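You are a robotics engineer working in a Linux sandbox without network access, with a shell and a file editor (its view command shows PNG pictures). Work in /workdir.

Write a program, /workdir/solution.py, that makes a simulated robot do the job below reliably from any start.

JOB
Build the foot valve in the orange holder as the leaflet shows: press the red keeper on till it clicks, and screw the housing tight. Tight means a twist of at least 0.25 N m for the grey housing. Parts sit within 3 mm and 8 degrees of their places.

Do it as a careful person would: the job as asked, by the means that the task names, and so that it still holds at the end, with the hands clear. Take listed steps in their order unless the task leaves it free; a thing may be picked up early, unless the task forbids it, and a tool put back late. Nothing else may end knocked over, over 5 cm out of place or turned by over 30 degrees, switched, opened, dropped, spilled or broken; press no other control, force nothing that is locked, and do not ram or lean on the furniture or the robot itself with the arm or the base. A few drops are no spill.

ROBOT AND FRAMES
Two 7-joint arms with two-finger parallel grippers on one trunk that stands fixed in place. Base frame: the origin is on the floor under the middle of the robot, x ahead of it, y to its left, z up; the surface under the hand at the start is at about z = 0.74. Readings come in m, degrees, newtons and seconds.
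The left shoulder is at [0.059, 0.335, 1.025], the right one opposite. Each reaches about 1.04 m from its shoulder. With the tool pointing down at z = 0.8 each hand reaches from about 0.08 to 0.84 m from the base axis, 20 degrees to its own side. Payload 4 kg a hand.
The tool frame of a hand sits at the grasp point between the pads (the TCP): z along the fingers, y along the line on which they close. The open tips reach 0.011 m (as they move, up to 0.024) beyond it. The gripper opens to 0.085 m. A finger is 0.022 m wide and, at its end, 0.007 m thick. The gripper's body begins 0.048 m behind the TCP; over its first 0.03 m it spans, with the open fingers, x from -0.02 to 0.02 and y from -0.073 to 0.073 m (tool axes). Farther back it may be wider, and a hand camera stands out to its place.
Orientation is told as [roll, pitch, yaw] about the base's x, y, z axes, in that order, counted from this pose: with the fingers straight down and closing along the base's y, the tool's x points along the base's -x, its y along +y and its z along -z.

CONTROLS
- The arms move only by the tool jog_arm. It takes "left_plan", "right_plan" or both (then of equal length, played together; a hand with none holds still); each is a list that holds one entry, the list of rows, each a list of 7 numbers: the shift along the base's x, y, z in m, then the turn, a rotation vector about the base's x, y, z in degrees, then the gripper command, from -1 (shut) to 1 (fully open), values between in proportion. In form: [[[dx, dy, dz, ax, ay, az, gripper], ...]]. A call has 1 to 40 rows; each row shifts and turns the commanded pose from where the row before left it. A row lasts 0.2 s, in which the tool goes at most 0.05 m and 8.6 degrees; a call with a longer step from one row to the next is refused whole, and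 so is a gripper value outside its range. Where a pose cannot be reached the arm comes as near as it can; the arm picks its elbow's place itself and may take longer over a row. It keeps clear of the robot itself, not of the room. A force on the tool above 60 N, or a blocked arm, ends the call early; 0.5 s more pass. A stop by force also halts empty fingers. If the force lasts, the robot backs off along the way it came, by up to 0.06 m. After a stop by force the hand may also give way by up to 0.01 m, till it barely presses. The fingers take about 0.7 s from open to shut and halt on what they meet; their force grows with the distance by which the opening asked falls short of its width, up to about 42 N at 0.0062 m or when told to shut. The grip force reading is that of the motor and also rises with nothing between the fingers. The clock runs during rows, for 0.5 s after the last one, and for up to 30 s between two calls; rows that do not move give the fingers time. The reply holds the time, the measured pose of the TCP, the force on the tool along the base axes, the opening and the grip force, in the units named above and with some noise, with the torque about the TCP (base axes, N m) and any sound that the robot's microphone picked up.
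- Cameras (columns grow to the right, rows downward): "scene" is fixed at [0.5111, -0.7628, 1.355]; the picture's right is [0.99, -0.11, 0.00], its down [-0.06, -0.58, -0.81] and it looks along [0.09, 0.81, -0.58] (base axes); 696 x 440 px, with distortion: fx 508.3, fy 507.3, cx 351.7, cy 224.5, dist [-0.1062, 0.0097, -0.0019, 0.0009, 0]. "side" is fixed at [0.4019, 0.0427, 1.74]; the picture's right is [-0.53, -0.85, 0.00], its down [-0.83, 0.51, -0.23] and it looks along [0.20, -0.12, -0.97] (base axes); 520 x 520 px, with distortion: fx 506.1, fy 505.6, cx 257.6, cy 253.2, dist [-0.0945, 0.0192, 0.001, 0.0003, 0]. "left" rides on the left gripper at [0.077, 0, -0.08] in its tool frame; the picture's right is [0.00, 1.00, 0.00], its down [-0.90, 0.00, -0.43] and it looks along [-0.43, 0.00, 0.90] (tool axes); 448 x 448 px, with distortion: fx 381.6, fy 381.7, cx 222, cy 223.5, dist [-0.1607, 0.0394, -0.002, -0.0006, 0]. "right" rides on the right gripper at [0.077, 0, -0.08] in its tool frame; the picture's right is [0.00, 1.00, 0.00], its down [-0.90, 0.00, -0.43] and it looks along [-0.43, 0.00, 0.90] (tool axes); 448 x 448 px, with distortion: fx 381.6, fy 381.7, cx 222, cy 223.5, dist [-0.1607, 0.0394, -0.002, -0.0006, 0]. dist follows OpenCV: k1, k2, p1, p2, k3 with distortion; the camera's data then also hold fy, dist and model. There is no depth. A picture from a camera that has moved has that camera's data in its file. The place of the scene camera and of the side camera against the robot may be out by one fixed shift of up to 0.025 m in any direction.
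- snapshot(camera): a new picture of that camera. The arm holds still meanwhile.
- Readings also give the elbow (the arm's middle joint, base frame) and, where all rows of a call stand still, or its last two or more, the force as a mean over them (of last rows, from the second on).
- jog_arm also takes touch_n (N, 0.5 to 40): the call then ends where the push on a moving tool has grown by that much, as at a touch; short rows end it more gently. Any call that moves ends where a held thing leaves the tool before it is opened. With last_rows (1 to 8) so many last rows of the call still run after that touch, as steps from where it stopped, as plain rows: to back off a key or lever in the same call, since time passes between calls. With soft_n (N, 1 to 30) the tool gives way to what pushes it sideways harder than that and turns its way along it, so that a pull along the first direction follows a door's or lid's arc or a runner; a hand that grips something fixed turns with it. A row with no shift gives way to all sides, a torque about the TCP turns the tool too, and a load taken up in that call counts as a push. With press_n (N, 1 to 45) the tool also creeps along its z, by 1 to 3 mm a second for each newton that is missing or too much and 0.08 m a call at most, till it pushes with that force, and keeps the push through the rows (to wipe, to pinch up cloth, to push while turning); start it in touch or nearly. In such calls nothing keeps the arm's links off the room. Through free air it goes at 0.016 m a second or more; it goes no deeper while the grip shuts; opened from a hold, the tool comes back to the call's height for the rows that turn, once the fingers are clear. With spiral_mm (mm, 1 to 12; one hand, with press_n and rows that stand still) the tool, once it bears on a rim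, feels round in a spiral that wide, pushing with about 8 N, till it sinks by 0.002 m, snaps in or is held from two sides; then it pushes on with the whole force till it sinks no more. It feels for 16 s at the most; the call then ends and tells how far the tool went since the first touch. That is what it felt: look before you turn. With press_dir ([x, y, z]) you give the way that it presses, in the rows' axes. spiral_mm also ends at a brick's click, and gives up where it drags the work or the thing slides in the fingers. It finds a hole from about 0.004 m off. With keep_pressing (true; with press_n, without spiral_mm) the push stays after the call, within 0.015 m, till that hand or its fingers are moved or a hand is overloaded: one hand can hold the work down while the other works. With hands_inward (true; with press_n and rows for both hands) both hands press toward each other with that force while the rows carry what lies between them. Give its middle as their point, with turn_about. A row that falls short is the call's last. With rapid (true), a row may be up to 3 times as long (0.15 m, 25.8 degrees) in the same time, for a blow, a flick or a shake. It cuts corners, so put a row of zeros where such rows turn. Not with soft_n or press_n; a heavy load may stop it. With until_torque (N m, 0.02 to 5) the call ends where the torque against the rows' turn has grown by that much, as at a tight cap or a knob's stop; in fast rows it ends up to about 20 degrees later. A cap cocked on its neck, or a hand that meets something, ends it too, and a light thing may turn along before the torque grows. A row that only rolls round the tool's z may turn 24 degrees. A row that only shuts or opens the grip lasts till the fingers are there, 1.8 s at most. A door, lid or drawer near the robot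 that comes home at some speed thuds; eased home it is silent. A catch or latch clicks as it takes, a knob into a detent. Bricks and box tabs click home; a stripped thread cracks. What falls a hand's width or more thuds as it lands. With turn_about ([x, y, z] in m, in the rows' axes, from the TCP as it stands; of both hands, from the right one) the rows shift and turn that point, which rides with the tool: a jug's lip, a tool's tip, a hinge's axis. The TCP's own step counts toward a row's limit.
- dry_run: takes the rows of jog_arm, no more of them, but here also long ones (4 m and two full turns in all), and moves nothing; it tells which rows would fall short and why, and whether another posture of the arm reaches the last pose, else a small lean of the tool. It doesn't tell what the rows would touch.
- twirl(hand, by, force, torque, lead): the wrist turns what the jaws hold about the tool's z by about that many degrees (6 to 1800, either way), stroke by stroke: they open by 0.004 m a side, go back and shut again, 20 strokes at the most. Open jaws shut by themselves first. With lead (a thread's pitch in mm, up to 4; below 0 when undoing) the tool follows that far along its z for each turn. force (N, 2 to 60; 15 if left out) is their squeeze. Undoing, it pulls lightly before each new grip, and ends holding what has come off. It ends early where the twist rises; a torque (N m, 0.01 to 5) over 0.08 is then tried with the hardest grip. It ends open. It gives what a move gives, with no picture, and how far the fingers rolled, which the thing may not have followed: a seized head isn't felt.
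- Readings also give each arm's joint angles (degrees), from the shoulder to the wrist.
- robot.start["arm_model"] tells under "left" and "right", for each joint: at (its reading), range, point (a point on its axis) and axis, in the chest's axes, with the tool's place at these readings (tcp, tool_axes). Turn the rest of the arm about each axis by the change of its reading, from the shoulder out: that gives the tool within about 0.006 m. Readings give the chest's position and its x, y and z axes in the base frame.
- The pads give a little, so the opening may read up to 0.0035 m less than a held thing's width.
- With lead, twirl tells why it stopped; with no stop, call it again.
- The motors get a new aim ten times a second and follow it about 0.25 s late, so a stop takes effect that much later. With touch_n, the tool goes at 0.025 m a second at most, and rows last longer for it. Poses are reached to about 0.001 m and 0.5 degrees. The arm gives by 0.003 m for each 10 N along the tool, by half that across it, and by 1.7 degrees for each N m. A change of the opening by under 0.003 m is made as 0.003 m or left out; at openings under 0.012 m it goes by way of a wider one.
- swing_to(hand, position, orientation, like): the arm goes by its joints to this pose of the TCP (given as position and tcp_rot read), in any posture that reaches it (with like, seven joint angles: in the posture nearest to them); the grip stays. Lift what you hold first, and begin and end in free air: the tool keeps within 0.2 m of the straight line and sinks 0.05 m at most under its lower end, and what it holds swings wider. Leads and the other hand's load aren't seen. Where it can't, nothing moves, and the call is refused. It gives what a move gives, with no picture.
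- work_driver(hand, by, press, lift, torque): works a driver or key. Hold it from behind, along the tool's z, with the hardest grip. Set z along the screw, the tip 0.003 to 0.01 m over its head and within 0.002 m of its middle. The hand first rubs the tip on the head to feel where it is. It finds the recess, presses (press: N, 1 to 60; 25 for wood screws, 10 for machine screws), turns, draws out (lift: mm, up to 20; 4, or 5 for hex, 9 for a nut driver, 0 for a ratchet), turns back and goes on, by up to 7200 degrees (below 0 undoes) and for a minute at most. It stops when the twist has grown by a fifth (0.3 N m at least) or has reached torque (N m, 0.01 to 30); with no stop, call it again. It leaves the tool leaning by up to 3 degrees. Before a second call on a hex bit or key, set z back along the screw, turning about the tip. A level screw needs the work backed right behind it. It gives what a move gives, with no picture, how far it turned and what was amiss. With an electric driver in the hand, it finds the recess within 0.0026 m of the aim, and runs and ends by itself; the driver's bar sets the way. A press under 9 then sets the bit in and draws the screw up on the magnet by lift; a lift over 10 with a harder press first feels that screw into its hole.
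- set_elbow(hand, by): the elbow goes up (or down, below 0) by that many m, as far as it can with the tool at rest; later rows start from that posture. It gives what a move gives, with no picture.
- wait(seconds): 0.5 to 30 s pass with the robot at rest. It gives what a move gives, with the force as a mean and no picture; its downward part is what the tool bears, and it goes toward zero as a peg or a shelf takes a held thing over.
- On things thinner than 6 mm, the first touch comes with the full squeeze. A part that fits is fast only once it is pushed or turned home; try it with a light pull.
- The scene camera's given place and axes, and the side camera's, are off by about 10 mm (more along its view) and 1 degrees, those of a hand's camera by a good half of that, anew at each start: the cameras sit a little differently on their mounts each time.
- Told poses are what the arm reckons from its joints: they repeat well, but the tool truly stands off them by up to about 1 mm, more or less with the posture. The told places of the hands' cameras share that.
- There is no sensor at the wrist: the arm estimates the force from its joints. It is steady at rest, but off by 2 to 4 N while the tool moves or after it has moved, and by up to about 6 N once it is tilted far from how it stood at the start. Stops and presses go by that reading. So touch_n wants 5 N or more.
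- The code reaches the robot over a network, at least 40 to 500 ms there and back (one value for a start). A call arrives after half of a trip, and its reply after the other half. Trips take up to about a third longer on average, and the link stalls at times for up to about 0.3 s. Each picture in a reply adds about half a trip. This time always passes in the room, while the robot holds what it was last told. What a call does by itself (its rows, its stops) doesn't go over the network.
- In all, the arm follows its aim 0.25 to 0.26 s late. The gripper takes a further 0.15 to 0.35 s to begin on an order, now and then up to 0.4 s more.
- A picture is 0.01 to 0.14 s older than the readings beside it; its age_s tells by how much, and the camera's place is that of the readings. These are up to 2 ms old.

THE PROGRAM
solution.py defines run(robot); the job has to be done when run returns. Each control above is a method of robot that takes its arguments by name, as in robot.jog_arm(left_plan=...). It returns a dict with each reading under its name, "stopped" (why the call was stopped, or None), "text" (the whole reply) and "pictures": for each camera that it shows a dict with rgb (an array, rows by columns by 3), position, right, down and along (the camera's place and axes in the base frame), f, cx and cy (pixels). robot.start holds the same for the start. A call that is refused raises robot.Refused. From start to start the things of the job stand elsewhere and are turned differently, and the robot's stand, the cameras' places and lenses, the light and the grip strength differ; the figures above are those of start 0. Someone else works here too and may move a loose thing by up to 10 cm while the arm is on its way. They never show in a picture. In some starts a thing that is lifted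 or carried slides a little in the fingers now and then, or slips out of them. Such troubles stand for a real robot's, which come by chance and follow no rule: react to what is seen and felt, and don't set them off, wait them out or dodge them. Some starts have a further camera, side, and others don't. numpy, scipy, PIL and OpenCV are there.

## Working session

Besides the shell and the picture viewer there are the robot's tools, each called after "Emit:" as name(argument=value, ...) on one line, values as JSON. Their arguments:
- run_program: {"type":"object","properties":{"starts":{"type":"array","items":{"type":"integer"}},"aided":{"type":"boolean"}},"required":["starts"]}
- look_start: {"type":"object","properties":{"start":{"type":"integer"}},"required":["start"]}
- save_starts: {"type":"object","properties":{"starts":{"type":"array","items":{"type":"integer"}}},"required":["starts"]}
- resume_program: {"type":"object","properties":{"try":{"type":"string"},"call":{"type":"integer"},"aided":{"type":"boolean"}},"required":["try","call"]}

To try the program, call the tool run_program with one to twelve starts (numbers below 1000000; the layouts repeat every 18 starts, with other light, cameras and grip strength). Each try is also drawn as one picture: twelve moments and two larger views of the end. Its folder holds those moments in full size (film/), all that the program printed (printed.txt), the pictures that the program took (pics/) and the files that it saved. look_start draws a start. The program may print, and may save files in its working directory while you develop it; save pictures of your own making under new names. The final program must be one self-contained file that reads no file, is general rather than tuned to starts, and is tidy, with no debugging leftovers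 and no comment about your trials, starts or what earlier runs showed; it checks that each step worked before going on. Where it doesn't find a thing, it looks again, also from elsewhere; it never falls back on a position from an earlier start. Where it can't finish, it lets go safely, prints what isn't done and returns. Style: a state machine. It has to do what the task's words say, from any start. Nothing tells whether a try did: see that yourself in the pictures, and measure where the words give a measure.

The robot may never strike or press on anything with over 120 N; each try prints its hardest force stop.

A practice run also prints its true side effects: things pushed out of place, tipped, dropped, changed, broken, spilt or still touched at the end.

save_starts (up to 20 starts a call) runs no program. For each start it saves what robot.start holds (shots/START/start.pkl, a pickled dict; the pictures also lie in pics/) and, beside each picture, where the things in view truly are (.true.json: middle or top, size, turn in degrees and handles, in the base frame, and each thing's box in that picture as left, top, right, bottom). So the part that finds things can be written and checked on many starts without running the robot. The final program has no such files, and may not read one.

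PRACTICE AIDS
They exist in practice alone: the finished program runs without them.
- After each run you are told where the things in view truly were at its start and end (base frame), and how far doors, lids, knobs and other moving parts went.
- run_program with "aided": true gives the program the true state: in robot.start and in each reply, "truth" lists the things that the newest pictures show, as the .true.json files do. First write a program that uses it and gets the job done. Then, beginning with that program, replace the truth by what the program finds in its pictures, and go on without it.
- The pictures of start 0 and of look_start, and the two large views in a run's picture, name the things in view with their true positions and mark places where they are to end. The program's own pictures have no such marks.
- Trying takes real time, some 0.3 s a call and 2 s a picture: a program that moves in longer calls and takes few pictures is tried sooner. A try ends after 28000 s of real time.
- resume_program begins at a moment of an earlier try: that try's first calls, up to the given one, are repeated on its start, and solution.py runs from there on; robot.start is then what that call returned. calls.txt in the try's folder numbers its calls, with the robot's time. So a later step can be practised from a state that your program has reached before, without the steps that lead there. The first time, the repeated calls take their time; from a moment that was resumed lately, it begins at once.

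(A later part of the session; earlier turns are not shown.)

```bash
cd /workdir/dev; cat p2_vision.py p3_fit.py
```

```text
# ---------------------------------------------------------------- pictures

CAMERA_MOUNT = Pose([0.077, 0, -0.08], np.array([[0, -0.9028, -0.43], [1, 0, 0], [0, -0.43, 0.9028]]))


def ramp(x, low, high):
    return np.clip((x - low) / (high - low), 0, 1)


def sample(image, uv):
    """Bilinear reading of an image at an array (n, m, 2) of pixel places."""
    uv = uv.astype(np.float32)
    return cv2.remap(image, uv[..., 0], uv[..., 1], cv2.INTER_LINEAR, borderMode=cv2.BORDER_REPLICATE)


class View:
    """A hand camera's picture, with its colours told relative to the table's."""

    def __init__(self, picture, tool, opening, mount=CAMERA_MOUNT):
        self.tool, self.opening, self.mount = tool, opening, mount
        self.focal = np.array([picture['f'], picture.get('fy', picture['f'])])
        self.centre = np.array([picture['cx'], picture['cy']])
        self.dist = np.array(picture.get('dist', np.zeros(5)), float)
        self.rgb = np.asarray(picture['rgb'])[..., :3]
        self.size = np.array(self.rgb.shape[1::-1])
        rgb = cv2.GaussianBlur(self.rgb.astype(np.float32), (0, 0), 0.7)
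        red, green, blue = np.moveaxis(rgb, 2, 0)
        wood = (red > 1.15 * blue) & (red < 1.4 * green) & (green > 45) & (green > 1.08 * blue)
        table = np.median(rgb[wood] if wood.any() else rgb.reshape(-1, 3), axis=0) + 1
        relative = rgb / table
        red, green, blue = np.moveaxis(np.log(relative + 0.06), 2, 0)
        self.light, self.cool, self.ruddy = relative.mean(2), blue - (red + green) / 2, red - green
        opponent = np.array([[1 / 3, -0.75, 1.5], [1 / 3, -0.75, -1.5], [1 / 3, 1.5, 0]])
        self.tones = (relative @ opponent).astype(np.float32)
        self.gain = 1 / (cv2.GaussianBlur(self.light, (0, 0), 12)[..., None] + 0.25)
        self.cache = {}

    @property
    def camera(self):
        return self.tool @ self.mount

    def placed(self, tool, opening, mount):
        other = copy.copy(self)
        other.tool, other.opening, other.mount = tool, opening, mount
        return other

    def remounted(self, mount):
        return self.placed(self.tool, self.opening, mount)

    def mask(self, colour):
        if colour not in self.cache:
            self.cache[colour] = COLOURS[colour](self).astype(np.float32)
        return self.cache[colour]

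    def slopes(self, colour, blur):
        """The change per pixel of the three tones and of the colour's mask, rightward and downward."""
        if (colour, blur) not in self.cache:
            image = cv2.GaussianBlur(np.dstack([self.tones, self.mask(colour)]), (0, 0), blur - 0.4)
            scale = blur * np.dstack([self.gain] * 3 + [np.ones_like(self.gain)])
            self.cache[colour, blur] = [scale * slope for slope in np.gradient(image, axis=(1, 0))]
        return self.cache[colour, blur]

    def project(self, points):
        local = self.camera.inverse()(points)
        flat = np.clip(local[..., :2] / np.maximum(local[..., 2:], 1e-3), -1.3, 1.3)
        k1, k2, p1, p2, k3 = self.dist
        x, y, r2 = flat[..., 0], flat[..., 1], (flat ** 2).sum(-1)
        radial = 1 + r2 * (k1 + r2 * (k2 + r2 * k3))
        bent = np.stack([x * radial + 2 * p1 * x * y + p2 * (r2 + 2 * x * x),
                         y * radial + p1 * (r2 + 2 * y * y) + 2 * p2 * x * y], -1)
        return bent * self.focal + self.centre

    def ray(self, uv):
        flat = (np.reshape(uv, (-1, 1, 2)) - self.centre) / self.focal
        flat = cv2.undistortPoints(flat, np.eye(3), self.dist).reshape(-1, 2)
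        return np.c_[flat, np.ones(len(flat))] @ self.camera.R.T

    def at_height(self, uv, z):
        """Where the rays through the pixels meet the level z."""
        rays = self.ray(uv)
        return self.camera.p + rays * ((z - self.camera.p[2]) / np.minimum(rays[:, 2], -0.05))[:, None]

    def shows(self, points, margin=3):
        """Which points lie in the picture, and not behind the fingers."""
        uv = self.project(points)
        seen = ((uv > margin) & (uv < self.size - margin)).all(-1)
        eye, half, tip = self.mount.p, self.opening / 2, fingertip(self.opening)
        rays = self.tool.inverse()(points) - eye
        rays = np.where(np.abs(rays) < 1e-9, 1e-9, rays)
        boxes = [([-0.0118, half - 0.0008, tip - 0.04], [0.0118, half + 0.008, tip + 0.0008]),
                 ([-0.0100, half + 0.0050, tip - 0.04], [0.0100, half + 0.016, tip - 0.002]),
                 ([-0.0200, half - 0.0020, -0.05], [0.0200, half + 0.05, tip - 0.032])]
        for box, side in itertools.product(boxes, (1, -1)):
            cuts = (np.array(box)[:, None] * [1, side, 1] - eye) / rays
            enter, leave = cuts.min(0).max(-1), cuts.max(0).min(-1)
            seen &= ~((enter < leave) & (enter < 1))
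        return seen


# ---------------------------------------------------------------- fitting shapes to pictures

COLOURS = {
    'orange': lambda v: ramp(v.ruddy, 0.3, 0.6),
    'red': lambda v: ramp(v.ruddy, 0.4, 0.8),
    'blue': lambda v: ramp(v.cool, 0.45, 0.85),
    'grey': lambda v: ramp(v.cool, 0.15, 0.4) * ramp(v.cool, 1.0, 0.8),
    'white': lambda v: ramp(v.cool, 0.08, 0.28) * ramp(v.cool, 0.8, 0.6) * ramp(v.light, 0.3, 0.55),
    'steel': lambda v: ramp(v.cool, 0.06, 0.26) * ramp(v.cool, 0.8, 0.6),
    'black': lambda v: ramp(v.light, 0.55, 0.35) * ramp(v.cool - v.light, -0.58, -0.32) * ramp(v.cool, 0.8, 0.6),
    'brass': lambda v: ramp(0.9 * np.maximum(v.light - 1.1, 0) - v.cool, 0.17, 0.38) * ramp(v.ruddy, 0.5, 0.3),
}


def hidden(points, eye, cover):
    """Which points the parts, given as (part, pose), hide from the eye."""
    blocked = np.zeros(len(points), bool)
    for part, pose in cover:
        local = pose.inverse()
        blocked |= part.shape.blocks(local(points), unit(local(eye) - local(points)))
    return blocked


class Trace:
    """The edges that a view should show of a part, and how well the picture bears them out."""

    def __init__(self, view, part, pose, cover=()):
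        self.view, self.colour, self.pose, self.shape = view, part.colour, pose, part.shape
        shape, eye = part.shape, view.camera.p
        sight = unit(shape.middle(pose) - eye)
        self.cover = [(other, at) for other, at in cover
                      if np.linalg.norm(cross(other.shape.middle(at) - eye, sight)) < other.shape.bulk + shape.bulk]
        index, border = shape.edges(pose.inverse()(eye))
        seen = self.visible(pose(shape.middles[index]))
        self.seen = seen.mean() if len(seen) else 0.0
        index, self.border = index[seen], border[seen]
        self.points = shape.middles[index]
        self.uv = view.project(pose(self.points))
        along = view.project(pose(self.points + 0.1 * MM * shape.tangents[index])) - self.uv
        outward = view.project(pose(self.points + 0.1 * MM * shape.outward[index])) - self.uv
        self.normals = unit(along)[:, ::-1] * [1, -1]
        self.normals *= np.where((self.normals * outward).sum(1, keepdims=True) < 0, -1, 1)
        self.weights = np.linalg.norm(along, axis=1) * shape.lengths[index] / (0.1 * MM)

    def visible(self, points):
        return self.view.shows(points) & ~hidden(points, self.view.camera.p, self.cover)

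    def evidence(self, shifts, blur):
        """For each edge piece and each of its shifts: the contrast, and the likeness to that edge."""
        du, dv = (sample(slope, self.uv[:, None] + shifts) for slope in self.view.slopes(self.colour, blur))
        nu, nv = self.normals.T[:, :, None, None]
        across, along = du * nu + dv * nv, dv * nu - du * nv
        contrast = np.linalg.norm(across[..., :3], axis=2) - 0.5 * np.linalg.norm(along[..., :3], axis=2)
        contrast = np.maximum(contrast, 0)
        step = np.maximum(-across[..., 3] - 0.5 * np.abs(along[..., 3]), 0)
        return contrast, 0.6 * (contrast / (contrast + 0.04) + self.border[:, None] * step / (step + 0.1))

    def skin(self):
        """Where the shape's visible surface lies in the picture, and each spot's share of it."""
        points = self.pose(self.shape.skin)
        sight = unit(self.view.camera.p - points)
        share = ((self.shape.skin_normals @ self.pose.R.T) * sight).sum(1)
        seen = np.flatnonzero(share > 0.2)
        lifted = self.shape.skin[seen] + 0.3 * MM * self.shape.skin_normals[seen]
        seen = seen[~self.shape.blocks(lifted, sight[seen] @ self.pose.R) & self.visible(points[seen])]
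        return self.view.project(points[seen]), share[seen]

    def scores(self, shifts, blur):
        """For each shift of the whole shape: its edges found, and its colour in it but not round it."""
        uv, share = self.skin()
        if self.border.sum() < 5 or len(uv) < 3:
            return np.zeros(len(shifts))
        mask = self.view.mask(self.colour)
        evidence = self.evidence(shifts, blur)[1]
        outline = np.average(evidence[self.border], axis=0, weights=self.weights[self.border])
        inner = self.weights * ~self.border
        details = inner @ (evidence - 0.15) / max(self.weights[self.border].sum(), inner.sum() / 1.5)
        fill = np.average(sample(mask, uv[:, None] + shifts), axis=0, weights=share)
        around = (self.uv + (2.5 + blur) * self.normals)[self.border]
        spill = np.average(sample(mask, around[:, None] + shifts), axis=0, weights=self.weights[self.border])
        return outline + details + 0.5 * (fill - spill)

    def score(self):
        return self.scores(np.zeros((1, 2)), 1.0)[0]

    def search(self, reach, normal):
        """The best score within reach (m), and the pose slid there in the plane with that normal."""
        view, middle = self.view, self.shape.middle(self.pose)
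        pixels = reach * view.focal[0] / np.linalg.norm(middle - view.camera.p)
        line = np.linspace(-pixels, pixels, 2 * min(10, math.ceil(pixels / 1.5)) + 1)
        shifts = np.array([shift for shift in itertools.product(line, line) if np.hypot(*shift) <= pixels])
        scores = self.scores(shifts, 1.0 if line[1] - line[0] < 2 else 2.0)
        ray = view.ray(view.project(middle) + shifts[scores.argmax()])[0]
        found = view.camera.p + ray * ((middle - view.camera.p) @ normal) / (ray @ normal)
        return scores.max(), self.pose.moved(found - middle)

    def match(self, window):
        """Seek each edge piece along its normal: where it is found, and with what weight."""
        offsets = np.linspace(-window, window, 41)
        contrast, evidence = self.evidence(offsets[:, None] * self.normals[:, None], 1.0)
        best = (evidence * (1 - 0.3 * (offsets / window) ** 2)).argmax(1)
        rows = np.arange(len(best))
        for _ in range(round(30 / window)):
            nearby = np.clip(best[:, None] + [0, -1, 1], 0, len(offsets) - 1)
            best = nearby[rows, contrast[rows[:, None], nearby].argmax(1)]
        peaked = (best > 0) & (best < len(offsets) - 1)
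        return self.uv + offsets[best, None] * self.normals, peaked * evidence[rows, best] ** 2 * self.weights


def adjust(spreads, scene, windows=(4, 2.5, 1.5), traces=None):
    """Find the unknowns for which the scene's parts lie best on the pictures' edges.

    scene(unknowns) lists (view, part, pose, cover); each unknown is expected within its spread of
    zero. Traces that are known to lie on their edges may be given to start from.
    """
    spreads = np.array(spreads, float)
    x = np.zeros(len(spreads))
    for window in windows:
        traces = traces or [Trace(*item) for item in scene(x * spreads)]
        used = [k for k, trace in enumerate(traces) if len(trace.uv)]
        if not used:
            break
        found, weights = zip(*(traces[k].match(window) for k in used))
        weights = np.concatenate(weights) * 0.3

        def misses(at):
            items = scene(at * spreads)
            return np.concatenate([
                ((items[k][0].project(items[k][2](traces[k].points)) - uv) * traces[k].normals).sum(1)
                for k, uv in zip(used, found)])

        miss = misses(x)
        slopes = np.stack([(misses(x + 1e-3 * e) - miss) / 1e-3 for e in np.eye(len(x))], 1)
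        step, trust = np.zeros(len(x)), weights
        for _ in range(8):
            step = -np.linalg.solve(slopes.T @ (trust[:, None] * slopes) + np.eye(len(x)),
                                    slopes.T @ (trust * miss) + x)
            trust = weights / (1 + ((miss + slopes @ step) / (0.4 * window)) ** 2)
        x, traces = x + step, None
    return x * spreads


def refine(part, pose, views, cover=(), place=3, height=0.01, tilt=0.01):
    """Fit a pose to the views; its place, height and tilt may be off by about so many mm and degrees."""
    spin = 6 if part.keyed or abs(pose.axis[2]) < 0.95 else 0.01

    def moved(x):
        return part.shape.nudged(pose, x[:3] * MM, x[3:])

    spreads = [place, place, height, tilt, tilt, spin]
    return moved(adjust(spreads, lambda x: [(view, part, moved(x), cover) for view in views]))


def centred(part, pose, views):
    """A lying coil, top toward the robot, moved across to the middle of its colour: its sides are ragged."""
    pose = part.shape.nudged(pose, 0, 180 * UP * (pose.axis[0] > 0))
    across = unit(cross(UP, pose.axis))
    offsets = np.linspace(-1.8, 1.8, 37) * part.shape.radius
    points = pose(np.linspace(0.15, 0.85, 9)[:, None] * UP * part.shape.height)[:, None] + offsets[:, None] * across
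    profile = sum(sample(view.mask(part.colour), view.project(points)).mean(0) for view in views)
    return pose.moved(across * np.average(offsets, weights=profile ** 2 + 1e-6))


def rating(part, pose, views, cover=(), slack=0.0):
    """How well the views that take in the part's place show it there, give or take the slack."""
    traces = [Trace(view, part, pose, cover) for view in views]
    traces = [trace for trace in traces if trace.seen > 0.3]
    total = sum(trace.seen * (trace.search(slack, UP)[0] if slack else trace.score()) for trace in traces)
    return 1.15 * total / (sum(trace.seen for trace in traces) + 0.3)


def patches(view, part):
    """Spots of the part's colour and size, the plainest first: their middles and long axes in the picture."""
    shape, mask = part.shape, view.mask(part.colour)
    scale = view.focal[0] / np.linalg.norm(view.at_height(view.centre, STRIP_TOP)[0] - view.camera.p)
    inner, outer = 0.018 * scale if part is O_RING else 0, shape.radius * scale
    reach = math.ceil(max(1.5 * outer, 0.6 * shape.height * scale) + 3)
    offsets = np.mgrid[-reach:reach + 1, -reach:reach + 1][::-1]
    radius = np.hypot(*offsets)
    on = (radius >= inner) & (radius <= outer)
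    off = (radius <= reach) & ((radius > outer + 2) | (radius < inner - 2))
    response = cv2.filter2D(mask, -1, on / on.sum() - off / off.sum(), borderType=cv2.BORDER_REPLICATE)
    rows, columns = np.nonzero((response > 0.1) & (response >= cv2.dilate(response, np.ones((reach, reach)))))
    for k in np.argsort(-response[rows, columns]):
        spot = np.array([columns[k], rows[k]], float)
        if not view.shows(view.at_height(spot, STRIP_TOP))[0]:
            continue
        points = offsets[:, radius <= reach].T
        for _ in range(3 if shape.height > 2 * shape.radius else 1):
            weights = sample(mask, (spot + points)[None])[0] + 1e-4
            middle = np.average(points, axis=0, weights=weights)
            spot = spot + middle * (part is not O_RING)
        yield spot, np.linalg.eigh(np.cov(points.T, aweights=weights))[1][:, 1]


def sightings(view, part, levels, allowed, cover):
    """Poses, the best first, in which the part may rest by what one view shows."""
    def open_ground(spot):
        place = view.at_height(spot[0], STRIP_TOP)
        return allowed(place[0]) and not hidden(place, view.camera.p, cover)[0]

    shape, found = part.shape, []
    spots = itertools.islice(filter(open_ground, patches(view, part)), 4)
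    for (spot, along), level, tilt in itertools.product(spots, levels, part.tilts):
        height = shape.middle(shape.resting(UP, level, tilt))[2]
        place, ahead = view.at_height([spot, spot + along], height)
        if tilt % 180:
            azimuths = heading(ahead - place) + np.arange(0, 360, 180 if shape.height > 0.04 else 45)
        else:
            azimuths = (-20, 0, 20) if part.keyed else (0,)
        found += [Trace(view, part, shape.resting(place, level, tilt, azimuth), cover).search(
            3 * MM + 0.3 * shape.radius, UP) for azimuth in azimuths]
    return [pose for score, pose in sorted(found, key=lambda item: -item[0]) if score > 0.3]


def confirm(part, pose, views, cover):
    """Fit a guess at a resting part to the views: its rating, and the pose."""
    views = [view for view in views if view.shows(part.shape.middle(pose)[None], -20)[0]]
    pose = refine(part, pose, views, cover)
    score = rating(part, pose, views, cover)
    return score, centred(part, pose, views) if views and part is SPRING and pose.axis[2] < 0.5 else pose


def in_hand(part, hold, grip, view, felt=False):
    """Fit the pose, in tool axes, of a held part that may have slid or swung: its rating, and the pose.

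    One picture hardly tells how far off a small part is. So a small shift is taken to be across the
    line of sight, a large one to be a slide downward, and either to be level if the height was felt.
    """
    pivot = Pose(hold(UP * grip.height * MM))
    down = unit(view.tool.R[2] * [-1, 0, -1])
    way = cross(Y, down) if felt else down

    def moved(x):
        return pivot.moved((x[0] * way + x[1] * Y) * MM, x[2:]) @ pivot.inverse() @ hold

    def merit(x):
        trace = Trace(view, part, view.tool @ moved(x))
        return trace.search(0.7 * MM, view.camera.axis)[0] - 0.01 * np.abs(x).sum() - 0.05 * x.any()

    start = max((np.array([slide, 0, 0, swing, 0]) for slide, swing
                 in itertools.product((0, -2, 2, -4, 4, 6, 9), (0, -10, 10, -20, 20))), key=merit)
    if not felt and not start[0]:
        way = cross(Y, unit(pivot.p - view.mount.p))
    spreads = [1.5, 0.4, 0.5, 4 if start.any() else 1.5, 2]
    hold = moved(start + adjust(spreads, lambda x: [(view, part, view.tool @ moved(start + x), ())]))
    return Trace(view, part, view.tool @ hold).score(), hold


def calibrate(holder, views):
    """Fit the holder's pose and each hand's camera mount to that hand's views of the holder."""
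    owners, traces = [], []
    for k, own in enumerate(views):
        for view in own:
            pose = holder
            for reach in (30 * MM, 6 * MM):
                pose = Trace(view, HOLDER, pose).search(reach, UP)[1]
            trace = Trace(view, HOLDER, refine(HOLDER, pose, [view], height=5))
            if trace.seen > 0.6 and trace.score() > 0.7:
                owners.append(k)
                traces.append(trace)

    def solution(x):
        mounts = [CAMERA_MOUNT.moved(row[:3] * MM, row[3:]) for row in x[3:].reshape(-1, 6)]
        return holder.moved([*x[:2] * MM, 0], UP * x[2]), mounts

    def scene(x):
        pose, mounts = solution(x)
        return [(trace.view.remounted(mounts[k]), HOLDER, pose, ()) for k, trace in zip(owners, traces)]

    spreads = [10, 10, 5] + [6, 6, 6, 0.6, 0.6, 0.6] * len(views)
    return solution(adjust(spreads, scene, (2.5, 3, 2, 1.5), traces))


def find_leaflet(views):
    """The middle of the line on which the leaflet stands, with x pointing to its back; or None."""
    rim = [np.zeros((0, 3))]
    for view in views:
        paper = cv2.morphologyEx((view.mask('white') > 0.5).astype(np.uint8), cv2.MORPH_CLOSE, np.ones((5, 5)))
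        for outline in cv2.findContours(paper, cv2.RETR_EXTERNAL, cv2.CHAIN_APPROX_NONE)[0]:
            if cv2.contourArea(outline) > 2500:
                uv = outline[:, 0]
                points = view.at_height(uv, TABLE)
                behind = sample(paper, view.project(points + 6 * MM * X)[None])[0] > 0
                rim.append(points[behind & view.shows(points, 8) & (points[:, 0] > 0.5)])
    rim, best = np.vstack(rim), (100, None)
    for yaw in range(-45, 46) if len(rim) else ():
        axes = turn(UP, yaw)
        depth, across = (rim @ axes[:, :2]).T
        for front in np.arange(depth.min(), depth.max(), 3 * MM):
            line = across[np.abs(depth - front) < 4 * MM]
            if len(line) > best[0]:
                best = len(line), Pose(axes @ [front, np.percentile(line, [1, 99]).mean(), TABLE], axes)
    return best[1]
```

```bash
cd /workdir/dev; cat p4_hand.py p5_plan.py
```

```text
# ---------------------------------------------------------------- the arms

OPEN = 0.085
UPPER_ARM, FOREARM, WRIST = 0.42, 0.315, 0.3095
NEAREST, FARTHEST = 0.29, 0.724
EASY_POSTURE = [-10, 25, -40, 85, 15, 80, 0]
STILL = [0.0] * 6


class Setback(Exception):
    """A step has not worked out."""


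class Slipped(Setback):
    """The held part has left the fingers."""


def hand_boxes(closed, opened):
    """The room that a hand takes as it goes between two openings: boxes in tool axes, for y >= 0."""
    inner, outer, tip = closed / 2, opened / 2, fingertip(closed)
    return np.array([
        ([-0.011, inner, -0.020], [0.011, outer + 0.008, tip]),
        ([-0.011, inner, -0.020], [0.011, outer + 0.014, tip - 0.004]),
        ([-0.020, inner, -0.050], [0.020, outer + 0.028, tip - 0.032]),
        ([-0.023, -1.000, -0.080], [0.023, 0.076, -0.046]),
        ([-0.050, -1.000, -0.360], [0.050, 0.055, -0.075]),
        ([-0.078, -1.000, -0.135], [0.000, 0.030, -0.088]),
        ([0.000, -1.000, -0.200], [0.108, 0.030, -0.066])])


def corners(boxes):
    both_sides = boxes.copy()
    both_sides[:, 0, 1] = -boxes[:, 1, 1]
    return np.array([corner for box in both_sides for corner in itertools.product(*box.T)])


def gaps(boxes, points):
    """For each of a hand's boxes, the distance to the nearest of the points (in tool axes)."""
    points = np.c_[points[:, 0], np.abs(points[:, 1]), points[:, 2]][:, None]
    outside = np.maximum(np.maximum(boxes[:, 0] - points, points - boxes[:, 1]), 0)
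    return np.linalg.norm(outside, axis=2).min(0, initial=1.0)


class Hand:
    """One arm with its gripper and camera. It keeps track of the pose that it was last told."""

    def __init__(self, robot, name):
        self.robot, self.name, self.mount = robot, name, CAMERA_MOUNT
        chest = Pose(robot.start['chest position'], np.array(robot.start['chest axes']).T)
        self.shoulder = chest(np.array(robot.start['arm_model'][name]['point'][1]))
        self.side = np.sign(self.shoulder[1])
        self.home = tool_pose([0.38, self.side * 0.42, 1.0], 180)
        self.asked = OPEN
        self.read(robot.start, fresh=True)

    def read(self, reply, fresh=False):
        name = self.name
        axes = Rotation.from_euler('xyz', reply[name + '_tcp_rot'], degrees=True).as_matrix()
        self.tool = Pose(reply[name + '_position'], axes @ POINTING_DOWN)
        self.opening, self.squeeze = reply[name + '_grip_width'], reply[name + '_finger_force']
        self.force, self.roll = np.array(reply[name + '_ft_force']), reply[name + '_joint angles'][6]
        if fresh:
            self.aim, self.readings = self.tool, 1
        return reply

    def look(self):
        picture = self.robot.snapshot(camera=self.name)['pictures'][self.name]
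        return View(picture, self.tool, self.opening, self.mount)

    def angles(self, pose, roll=0.0):
        """A pose's yaw, lean and bank, the yaw counted the way round that the wrist can go."""
        about = heading(pose.p - self.shoulder) + 180 - self.side * roll
        yaw = about + wrap(heading(pose.R[:, 1]) - 90 - about)
        return np.array([yaw, heading(-pose.R[2, ::-2]), 90 - angle(pose.R[:, 1], UP)])

    def strain(self, pose):
        """How near the pose takes the arm, elbow up, to its limits; from 1 on it is out of reach."""
        span = pose.p - WRIST * pose.axis - self.shoulder
        length = np.linalg.norm(span)
        if not NEAREST < length < FARTHEST:
            return math.inf
        slant = math.acos((length ** 2 + FOREARM ** 2 - UPPER_ARM ** 2) / (2 * length * FOREARM))
        elbow_hinge = cross(UP, span) / math.hypot(*span[:2])
        forearm = (math.cos(slant) * span + math.sin(slant) * cross(elbow_hinge, span)) / length
        wrist_hinge = cross(forearm, pose.axis)
        return max((length - 0.5) / (FARTHEST - 0.5), (0.5 - length) / (0.5 - NEAREST),
                   angle(wrist_hinge, elbow_hinge) / 105, abs(angle(forearm, pose.axis) - 68) / 46,
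                   angle(wrist_hinge, -pose.R[:, 1]) / 182)

    def effort(self, pose):
        """A cost for working at a pose and just over it; infinite where that is out of reach."""
        strain = max(self.strain(pose), self.strain(pose.moved(0.06 * UP)))
        return math.inf if strain > 0.985 else 4 * max(strain - 0.85, 0) + angle(pose.axis, -UP) / 25

    def turning(self, pose):
        """A cost for the turn from where the hand is to the pose."""
        return np.abs(self.angles(pose) - self.angles(self.aim, self.roll)).max() / 500

    def within_reach(self, pose):
        """The pose, shifted level toward the shoulder or away from it as far as the arm needs."""
        span = pose.p - WRIST * pose.axis - self.shoulder
        least, most = (math.sqrt(max(length ** 2 - span[2] ** 2, 0)) for length in (NEAREST, FARTHEST))
        flat = span * [1, 1, 0]
        return pose.moved(unit(flat) * np.clip(np.linalg.norm(flat), max(least, 0.15), most) - flat)

    def route(self, start, goal, aloft):
        """Poses from start to goal: up, across through the free air that aloft(pose) gives, and down.

        The tool straightens up while it turns far, or the wrist would flip over.
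        """
        first, last = self.angles(start, self.roll if start is self.aim else 0.0), self.angles(goal)
        steps = math.ceil(max(np.abs(last - first).max() / 30, np.linalg.norm(goal.p - start.p) / 0.12, 1))
        poses = []
        for share in np.linspace(0, 1, steps + 1):
            turned = first + share * (last - first)
            turned[1] *= 1 - min(1, min(share, 1 - share) * abs(last[0] - first[0]) / 50)
            poses.append(self.within_reach(aloft(tool_pose(start.p + share * (goal.p - start.p), *turned))))
        return poses + [goal]

    def rows(self, poses, step, turning):
        rows = []
        for a, b in zip([self.aim] + poses, poses):
            shift, spin = b.p - a.p, rotvec(b.R @ a.R.T)
            count = math.ceil(max(np.linalg.norm(shift) / step, np.linalg.norm(spin) / turning) - 1e-6)
            rows += [[*(shift / max(count, 1)), *(spin / max(count, 1))]] * count
        return rows

    def plan(self, rows):
        grip = float(np.clip(2 * self.asked / OPEN - 1, -1, 1))
        return {self.name + '_plan': [[[*map(float, row), grip] for row in rows]]}

    def can_follow(self, poses):
        try:
            reply = self.robot.dry_run(**self.plan(self.rows(poses, 1, 180) or [STILL]))
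        except self.robot.Refused:
            return False
        return 'fall short' not in reply['text']

    def jog(self, rows, **options):
        """Play the rows; the reply tells whether they were stopped."""
        for first in range(0, len(rows), 40):
            batch = rows[first:first + 40]
            reply = self.robot.jog_arm(**self.plan(batch), **options)
            self.read(reply, fresh=bool(reply['stopped']) or 'press_n' in options)
            if 'left the tool' in (reply['stopped'] or ''):
                raise Slipped('it slipped from the fingers')
            if reply['stopped'] or 'press_n' in options:
                break
            for row in batch:
                self.aim = self.aim.moved(row[:3], row[3:])
        return reply

    def follow(self, poses, step=0.035, turning=8, **options):
        """Go through the poses. True where a touch has ended the move, as asked for with touch_n."""
        stopped = self.jog(self.rows(poses, step, turning) + [STILL], **options)['stopped']
        if stopped and 'touch_n' in options:
            return True
        miss, twist = self.tool.p - self.aim.p, rotvec(self.tool.R @ self.aim.R.T)
        if stopped or np.linalg.norm(miss) > 4 * MM or np.linalg.norm(twist) > 3:
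            self.aim, self.readings = self.tool, 1
            raise Setback(f'the {self.name} arm was held up')
        self.readings += 1
        share = max(0.15, 1 / self.readings)
        self.aim = self.aim.moved(share * miss, share * twist)
        return False

    def rise(self, height, step=0.02):
        self.follow([self.within_reach(self.aim.moved(UP * height))], step)

    def sink(self, depth, step=3 * MM):
        """Go straight down by that much, slowly. True where the hand has met something."""
        return self.follow([self.aim.moved(-UP * depth)], step, touch_n=7)

    def back_off(self):
        """Rise out of a press, in which the arm has given way, and take the pose anew."""
        self.read(self.jog([[0, 0, 5 * MM, 0, 0, 0]] * 6 + [STILL]), fresh=True)

    def swing(self, goal):
        """Go by the joints, through free air, to an easy posture at the goal."""
        orientation = Rotation.from_matrix(goal.R @ POINTING_DOWN).as_euler('xyz', degrees=True)
        self.read(self.robot.swing_to(hand=self.name, position=goal.p.tolist(),
                                      orientation=orientation.tolist(), like=EASY_POSTURE), fresh=True)

    def grip(self, opening):
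        self.asked = min(opening, OPEN)
        self.jog([STILL] * 4)


# ---------------------------------------------------------------- the bench

LIKELY = 0.55


def lattice(size, step):
    """Points all over a level rectangle that is centred on the origin."""
    lines = [np.linspace(-side / 2, side / 2, math.ceil(side / step) + 1) for side in size]
    return np.array(list(itertools.product(*lines, [0.0])))


class Bench:
    """What is known to stand on the table."""

    def __init__(self):
        self.leaflet = None
        self.built, self.loose, self.strips = {}, {}, {}
        self.refuted = []

    def cover(self, but=None):
        return [(part, pose) for part, pose in {**self.built, **self.loose}.items() if part is not but]

    def slabs(self):
        """The holder's plate and the bobbin strips: the middle of each one's top, and its size."""
        plate = [(self.built[HOLDER], PLATE)] if self.built else []
        return plate + [(pose, STRIPS[pair]) for pair, pose in self.strips.items()]

    def ground(self, place):
        return max([TABLE] + [pose.p[2] for pose, size in self.slabs()
                              if (np.abs(pose.inverse()(place)[:2]) < size / 2).all()])

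    def note(self, part, pose):
        """Remember where a loose part is, and infer its strip's place if it is on a bobbin."""
        former, self.loose[part] = self.loose.get(part), pose
        for pair in STRIPS:
            mounted = [self.loose[other].p for other in pair
                       if other in self.loose and abs(self.loose[other].p[2] - BOBBIN_TOP) < 2 * MM]
            if part not in pair or not mounted:
                continue
            if len(mounted) == 2 and np.linalg.norm(mounted[1] - mounted[0]) < 0.12:
                self.strips[pair] = Pose([*np.mean(mounted, 0)[:2], STRIP_TOP],
                                         turn(UP, heading(mounted[1] - mounted[0])))
            elif pair in self.strips and former and abs(former.p[2] - pose.p[2]) < MM:
                self.strips[pair] = self.strips[pair].moved(pose.p - former.p)

    def before_leaflet(self, points):
        """How far the points stay in front of the leaflet."""
        if not self.leaflet:
            return 1.0
        x, y, z = self.leaflet.inverse()(points).T
        ahead = z * math.sin(LEAFLET_LEAN) - x * math.cos(LEAFLET_LEAN)
        return np.maximum(ahead, np.abs(y) - LEAFLET_WIDTH / 2 - 0.05).min()

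    def allows(self, part, place):
        """Whether it is worth looking for the part at the place."""
        place = np.array([*place[:2], TABLE])
        if self.built and np.linalg.norm(np.abs(self.built[HOLDER].inverse()(place)[:2]) - SCREWS) < 8 * MM:
            return False
        return (0.25 < place[0] < 0.93 and abs(place[1]) < 0.56 and self.before_leaflet(place[None]) > 6 * MM
                and all(other is not part or np.linalg.norm((at - place)[:2]) > 0.012 for other, at in self.refuted))

    def doubt(self, part, pose):
        """What tells against a pose: it is inside another part, tipped, in the air or far from the last."""
        middle, level = part.shape.middle(pose), part.shape.lowest(pose)
        nearest = min([1.0] + [np.hypot(*(at(other.shape.skin) - middle)[:, :2].T).min()
                               for other, at in self.cover(part)])
        if nearest < 0.7 * part.shape.radius or not self.allows(part, middle):
            return math.inf
        on_bobbin = abs(level - BOBBIN_TOP) < MM and pose.axis[2] > 0.9 and any(part in pair for pair in STRIPS)
        afloat = not on_bobbin and abs(level - self.ground(middle)) > MM
        moved = np.linalg.norm(part.shape.middle(self.loose.get(part, pose)) - middle)
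        return 0.04 * (pose.axis[2] < 0.9) + 0.1 * afloat + 0.15 * ramp(moved, 0.01, 0.05)

    def find(self, part, views):
        """The resting pose of the part that the views bear out best, or None."""
        levels = [PLATE_TOP] if part is HOLDER else [TABLE, STRIP_TOP, BOBBIN_TOP, PLATE_TOP]
        shape, cover, guesses = part.shape, self.cover(part), []
        for view in views:
            for pose in sightings(view, part, levels[::2], lambda place: self.allows(part, place), cover)[:4]:
                sight = shape.middle(pose) - view.camera.p
                guesses += [pose.moved(sight * (level - shape.lowest(pose)) / sight[2]) for level in levels]
        guesses.sort(key=lambda pose: self.doubt(part, pose) - rating(part, pose, views, cover, 1.5 * MM))
        found = [confirm(part, pose, views, cover) for pose in guesses[:6]]
        found = [(score - self.doubt(part, pose), pose) for score, pose in found]
        return max([(LIKELY, None)] + found, key=lambda item: item[0])[1]

    def place_of(self, part, height):
        """The upright pose on the axis of what takes the part, so many mm over the holder's floor."""
        base, holder = self.built[part.fit.base], self.built[HOLDER]
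        rise = holder.p[2] + height * MM - base.p[2]
        return Pose(base(UP * rise), turn(UP, heading(base.R[:, 0])))

    def obstacles(self, but):
        """Points on everything but the valve, one loose part and the bobbin under that."""
        points = [pose(part.shape.skin) for part, pose in self.cover(but) if part is HOLDER or part in self.loose]
        points += [pose(lattice(size, 5 * MM)) for pose, size in self.slabs()]
        for pair, pose in self.strips.items():
            bobbins = pose(lattice([STRIPS[pair][0] - 0.05, 0.014], 5 * MM) + 14 * MM * UP)
            own = self.loose[but].p if but in self.loose else np.zeros(3)
            points.append(bobbins[np.linalg.norm(bobbins - own, axis=1) > 0.03])
        return np.vstack(points)

    def aloft(self, pose, load):
        """The pose, raised and drawn back till the load (points in tool axes) is clear of everything."""
        tops = [at(part.shape.skin)[:, 2].max() for part, at in self.cover()]
        pose = pose.moved(UP * max(0, max(tops + [TABLE + 0.06]) + 0.02 - pose(load)[:, 2].min()))
        return pose.moved(-X * 1.3 * max(0, 0.015 - self.before_leaflet(pose(load))))


# ---------------------------------------------------------------- planning

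class Grasp(NamedTuple):
    """A hand's hold on a part: hold is the part's pose in tool axes, opening is for letting go."""
    hand: Hand
    part: Part
    grip: Grip
    hold: Pose
    opening: float

    @property
    def lean(self):
        return angle(self.hold.axis, -UP)

    def tool(self, pose):
        return pose @ self.hold.inverse()


class Planner:
    """Chooses how to take a part and how to put it in its place, or else down in a handier pose."""

    def __init__(self, bench, hands, part):
        self.bench, self.hands, self.part = bench, hands, part
        self.around = bench.obstacles(part)
        self.obstacles = np.vstack([self.around] + [at(other.shape.skin) for other, at in bench.built.items()])

    def crowding(self, grasp, tool, ground, obstacles):
        """A cost for the hand coming near to anything but the ground under its fingertips."""
        boxes = hand_boxes(grasp.grip.width * MM, grasp.opening)
        reach = tool(corners(boxes))
        near = obstacles[obstacles[:, 2] > max(ground + MM, reach[:, 2].min() - 0.012)]
        fingers, body = np.split(gaps(boxes, tool.inverse()(near)), [2])
        gap = min(fingers.min(), body.min() - 4 * MM, reach[16:24, 2].min() - ground - 2 * MM,
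                  reach[24:, 2].min() - ground - 12 * MM,
                  self.bench.before_leaflet(reach) - 8 * MM,
                  gaps(boxes[3:], grasp.hold(self.part.shape.skin)).min())
        return max(0, 8 - gap / MM) / 5 if gap > MM and reach[:, 2].min() > ground - MM else math.inf

    def best(self, grasp, options, obstacles):
        """Of (cost, the part's pose), the one with the least cost for the hand too: (cost, tool pose)."""
        tools = [(cost, grasp.tool(pose)) for cost, pose in options]
        tools = [(cost + grasp.hand.effort(tool) + grasp.hand.turning(tool), tool) for cost, tool in tools]
        best = math.inf, None
        for cost, tool in sorted(tools, key=lambda item: item[0]):
            if cost < best[0]:
                best = min(best, (cost + self.crowding(grasp, tool, TABLE, obstacles), tool), key=lambda item: item[0])
        return best

    def fitting(self, grasp):
        """The best tool pose that engages the held part in its place."""
        if grasp.lean > grasp.grip.lean + 0.5:
            return math.inf, None
        place = self.bench.place_of(self.part, self.part.fit.engaged)
        spins = range(0, 360, 60 if self.part.keyed else 15)
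        return self.best(grasp, [(0, place.moved(0, UP * spin)) for spin in spins], self.around)

    def free_spots(self):
        """Clear places on the table within easy reach of a hand that also reaches the holder."""
        entry = self.bench.place_of(self.part, self.part.fit.entry + 0.9 * self.part.shape.height / MM)
        fitters = [hand for hand in self.hands if hand.effort(tool_pose(entry.p, 180)) < math.inf] or self.hands
        spots = []
        for spot in lattice([0.28, 0.8], 0.04) + [0.51, 0, TABLE]:
            room = np.hypot(*(self.obstacles - spot)[:, :2].T).min() - self.part.shape.bulk
            if room > 0.02 and any(hand.strain(tool_pose(spot + 0.1 * UP, 180)) < 0.85 for hand in fitters):
                cost = 20 * max(0, 0.06 - room) + np.linalg.norm(spot - entry.p)
                spots.append((cost, spot))
        return sorted(spots, key=lambda item: item[0])[:42:6]

    def setting_down(self, grasp):
        """The best tool pose that stands the held part on the table, or lays it there top toward the robot."""
        shape, square = self.part.shape, turn(UP, 90 - heading(grasp.hold.R[1]))
        options = []
        for (cost, spot), tilt, azimuth in itertools.product(self.free_spots, self.part.tilts, range(0, 360, 30)):
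            pose = shape.resting(spot, TABLE, tilt, azimuth)
            if not tilt:
                options.append((cost, pose))
            elif tilt < 180 and 90 <= azimuth <= 270:
                options += [(cost + 4 + tilt / 45, pose @ Pose(np.zeros(3), turn(UP, flip) @ square))
                            for flip in (0, 180)]
        return self.best(grasp, options, self.obstacles)

    def grasps(self, rest, ground):
        """The ways to take the resting part that are within reach, with their costs."""
        ways = itertools.product(self.part.grips, range(-135, 136, 5), range(0, 360, 15), (9 * MM, 4.5 * MM))
        for grip, lean, spin, margin in ways:
            tool = rest @ tool_pose(UP * grip.height * MM, spin, lean)
            if tool.axis[2] > -0.7:
                continue
            opening = grip.width * MM + 2 * margin
            corner = np.abs(tool.R[2, :2]) @ [11 * MM, opening / 2 + 8 * MM]
            sine, cosine = abs(math.sin(math.radians(lean))), max(math.cos(math.radians(lean)), 1e-3)
            depth = min(grip.depth, (grip.height - grip.floor - 11 * sine) / cosine,
                        (tool.p[2] - ground - 0.7 * MM - corner) / -tool.axis[2] / MM)
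            tool = tool.moved(tool.axis * (depth * MM - fingertip(grip.width * MM)))
            for hand in self.hands if depth > 1.5 else ():
                cost = (hand.effort(tool) + hand.turning(tool) + (grip.depth - depth) / 5 + abs(tool.R[2, 1]) * 3
                        + 0.5 * self.part.grips.index(grip) + (9 - margin / MM) / 10)
                if cost < math.inf:
                    yield cost, Grasp(hand, self.part, grip, tool.inverse() @ rest, opening)

    def pick(self, failed):
        """The best way to take the part, unlike those that have failed; or None."""
        rest = self.bench.loose[self.part]
        ground = min(self.bench.ground(self.part.shape.middle(rest)), self.part.shape.lowest(rest))
        onward, best = {}, (math.inf, None)
        for cost, grasp in sorted(self.grasps(rest, ground), key=lambda item: item[0]):
            tool = grasp.tool(rest)
            cost += 2 * sum(hand is grasp.hand and np.linalg.norm(rotvec(tool.R @ axes.T)) < 25 for hand, axes in failed)
            cost += self.crowding(grasp, tool, ground, self.obstacles) if cost < best[0] else 0
            if cost < best[0]:
                kind = grasp.hand, grasp.grip, round(heading(grasp.hold.axis[::2]))
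                if kind not in onward:
                    onward[kind] = self.fitting(grasp)[0]
                    if onward[kind] == math.inf and best[0] > cost + 5:
                        onward[kind] = 5 + self.setting_down(grasp)[0]
                best = min(best, (cost + onward[kind], grasp), key=lambda item: item[0])
        return best[1]
```

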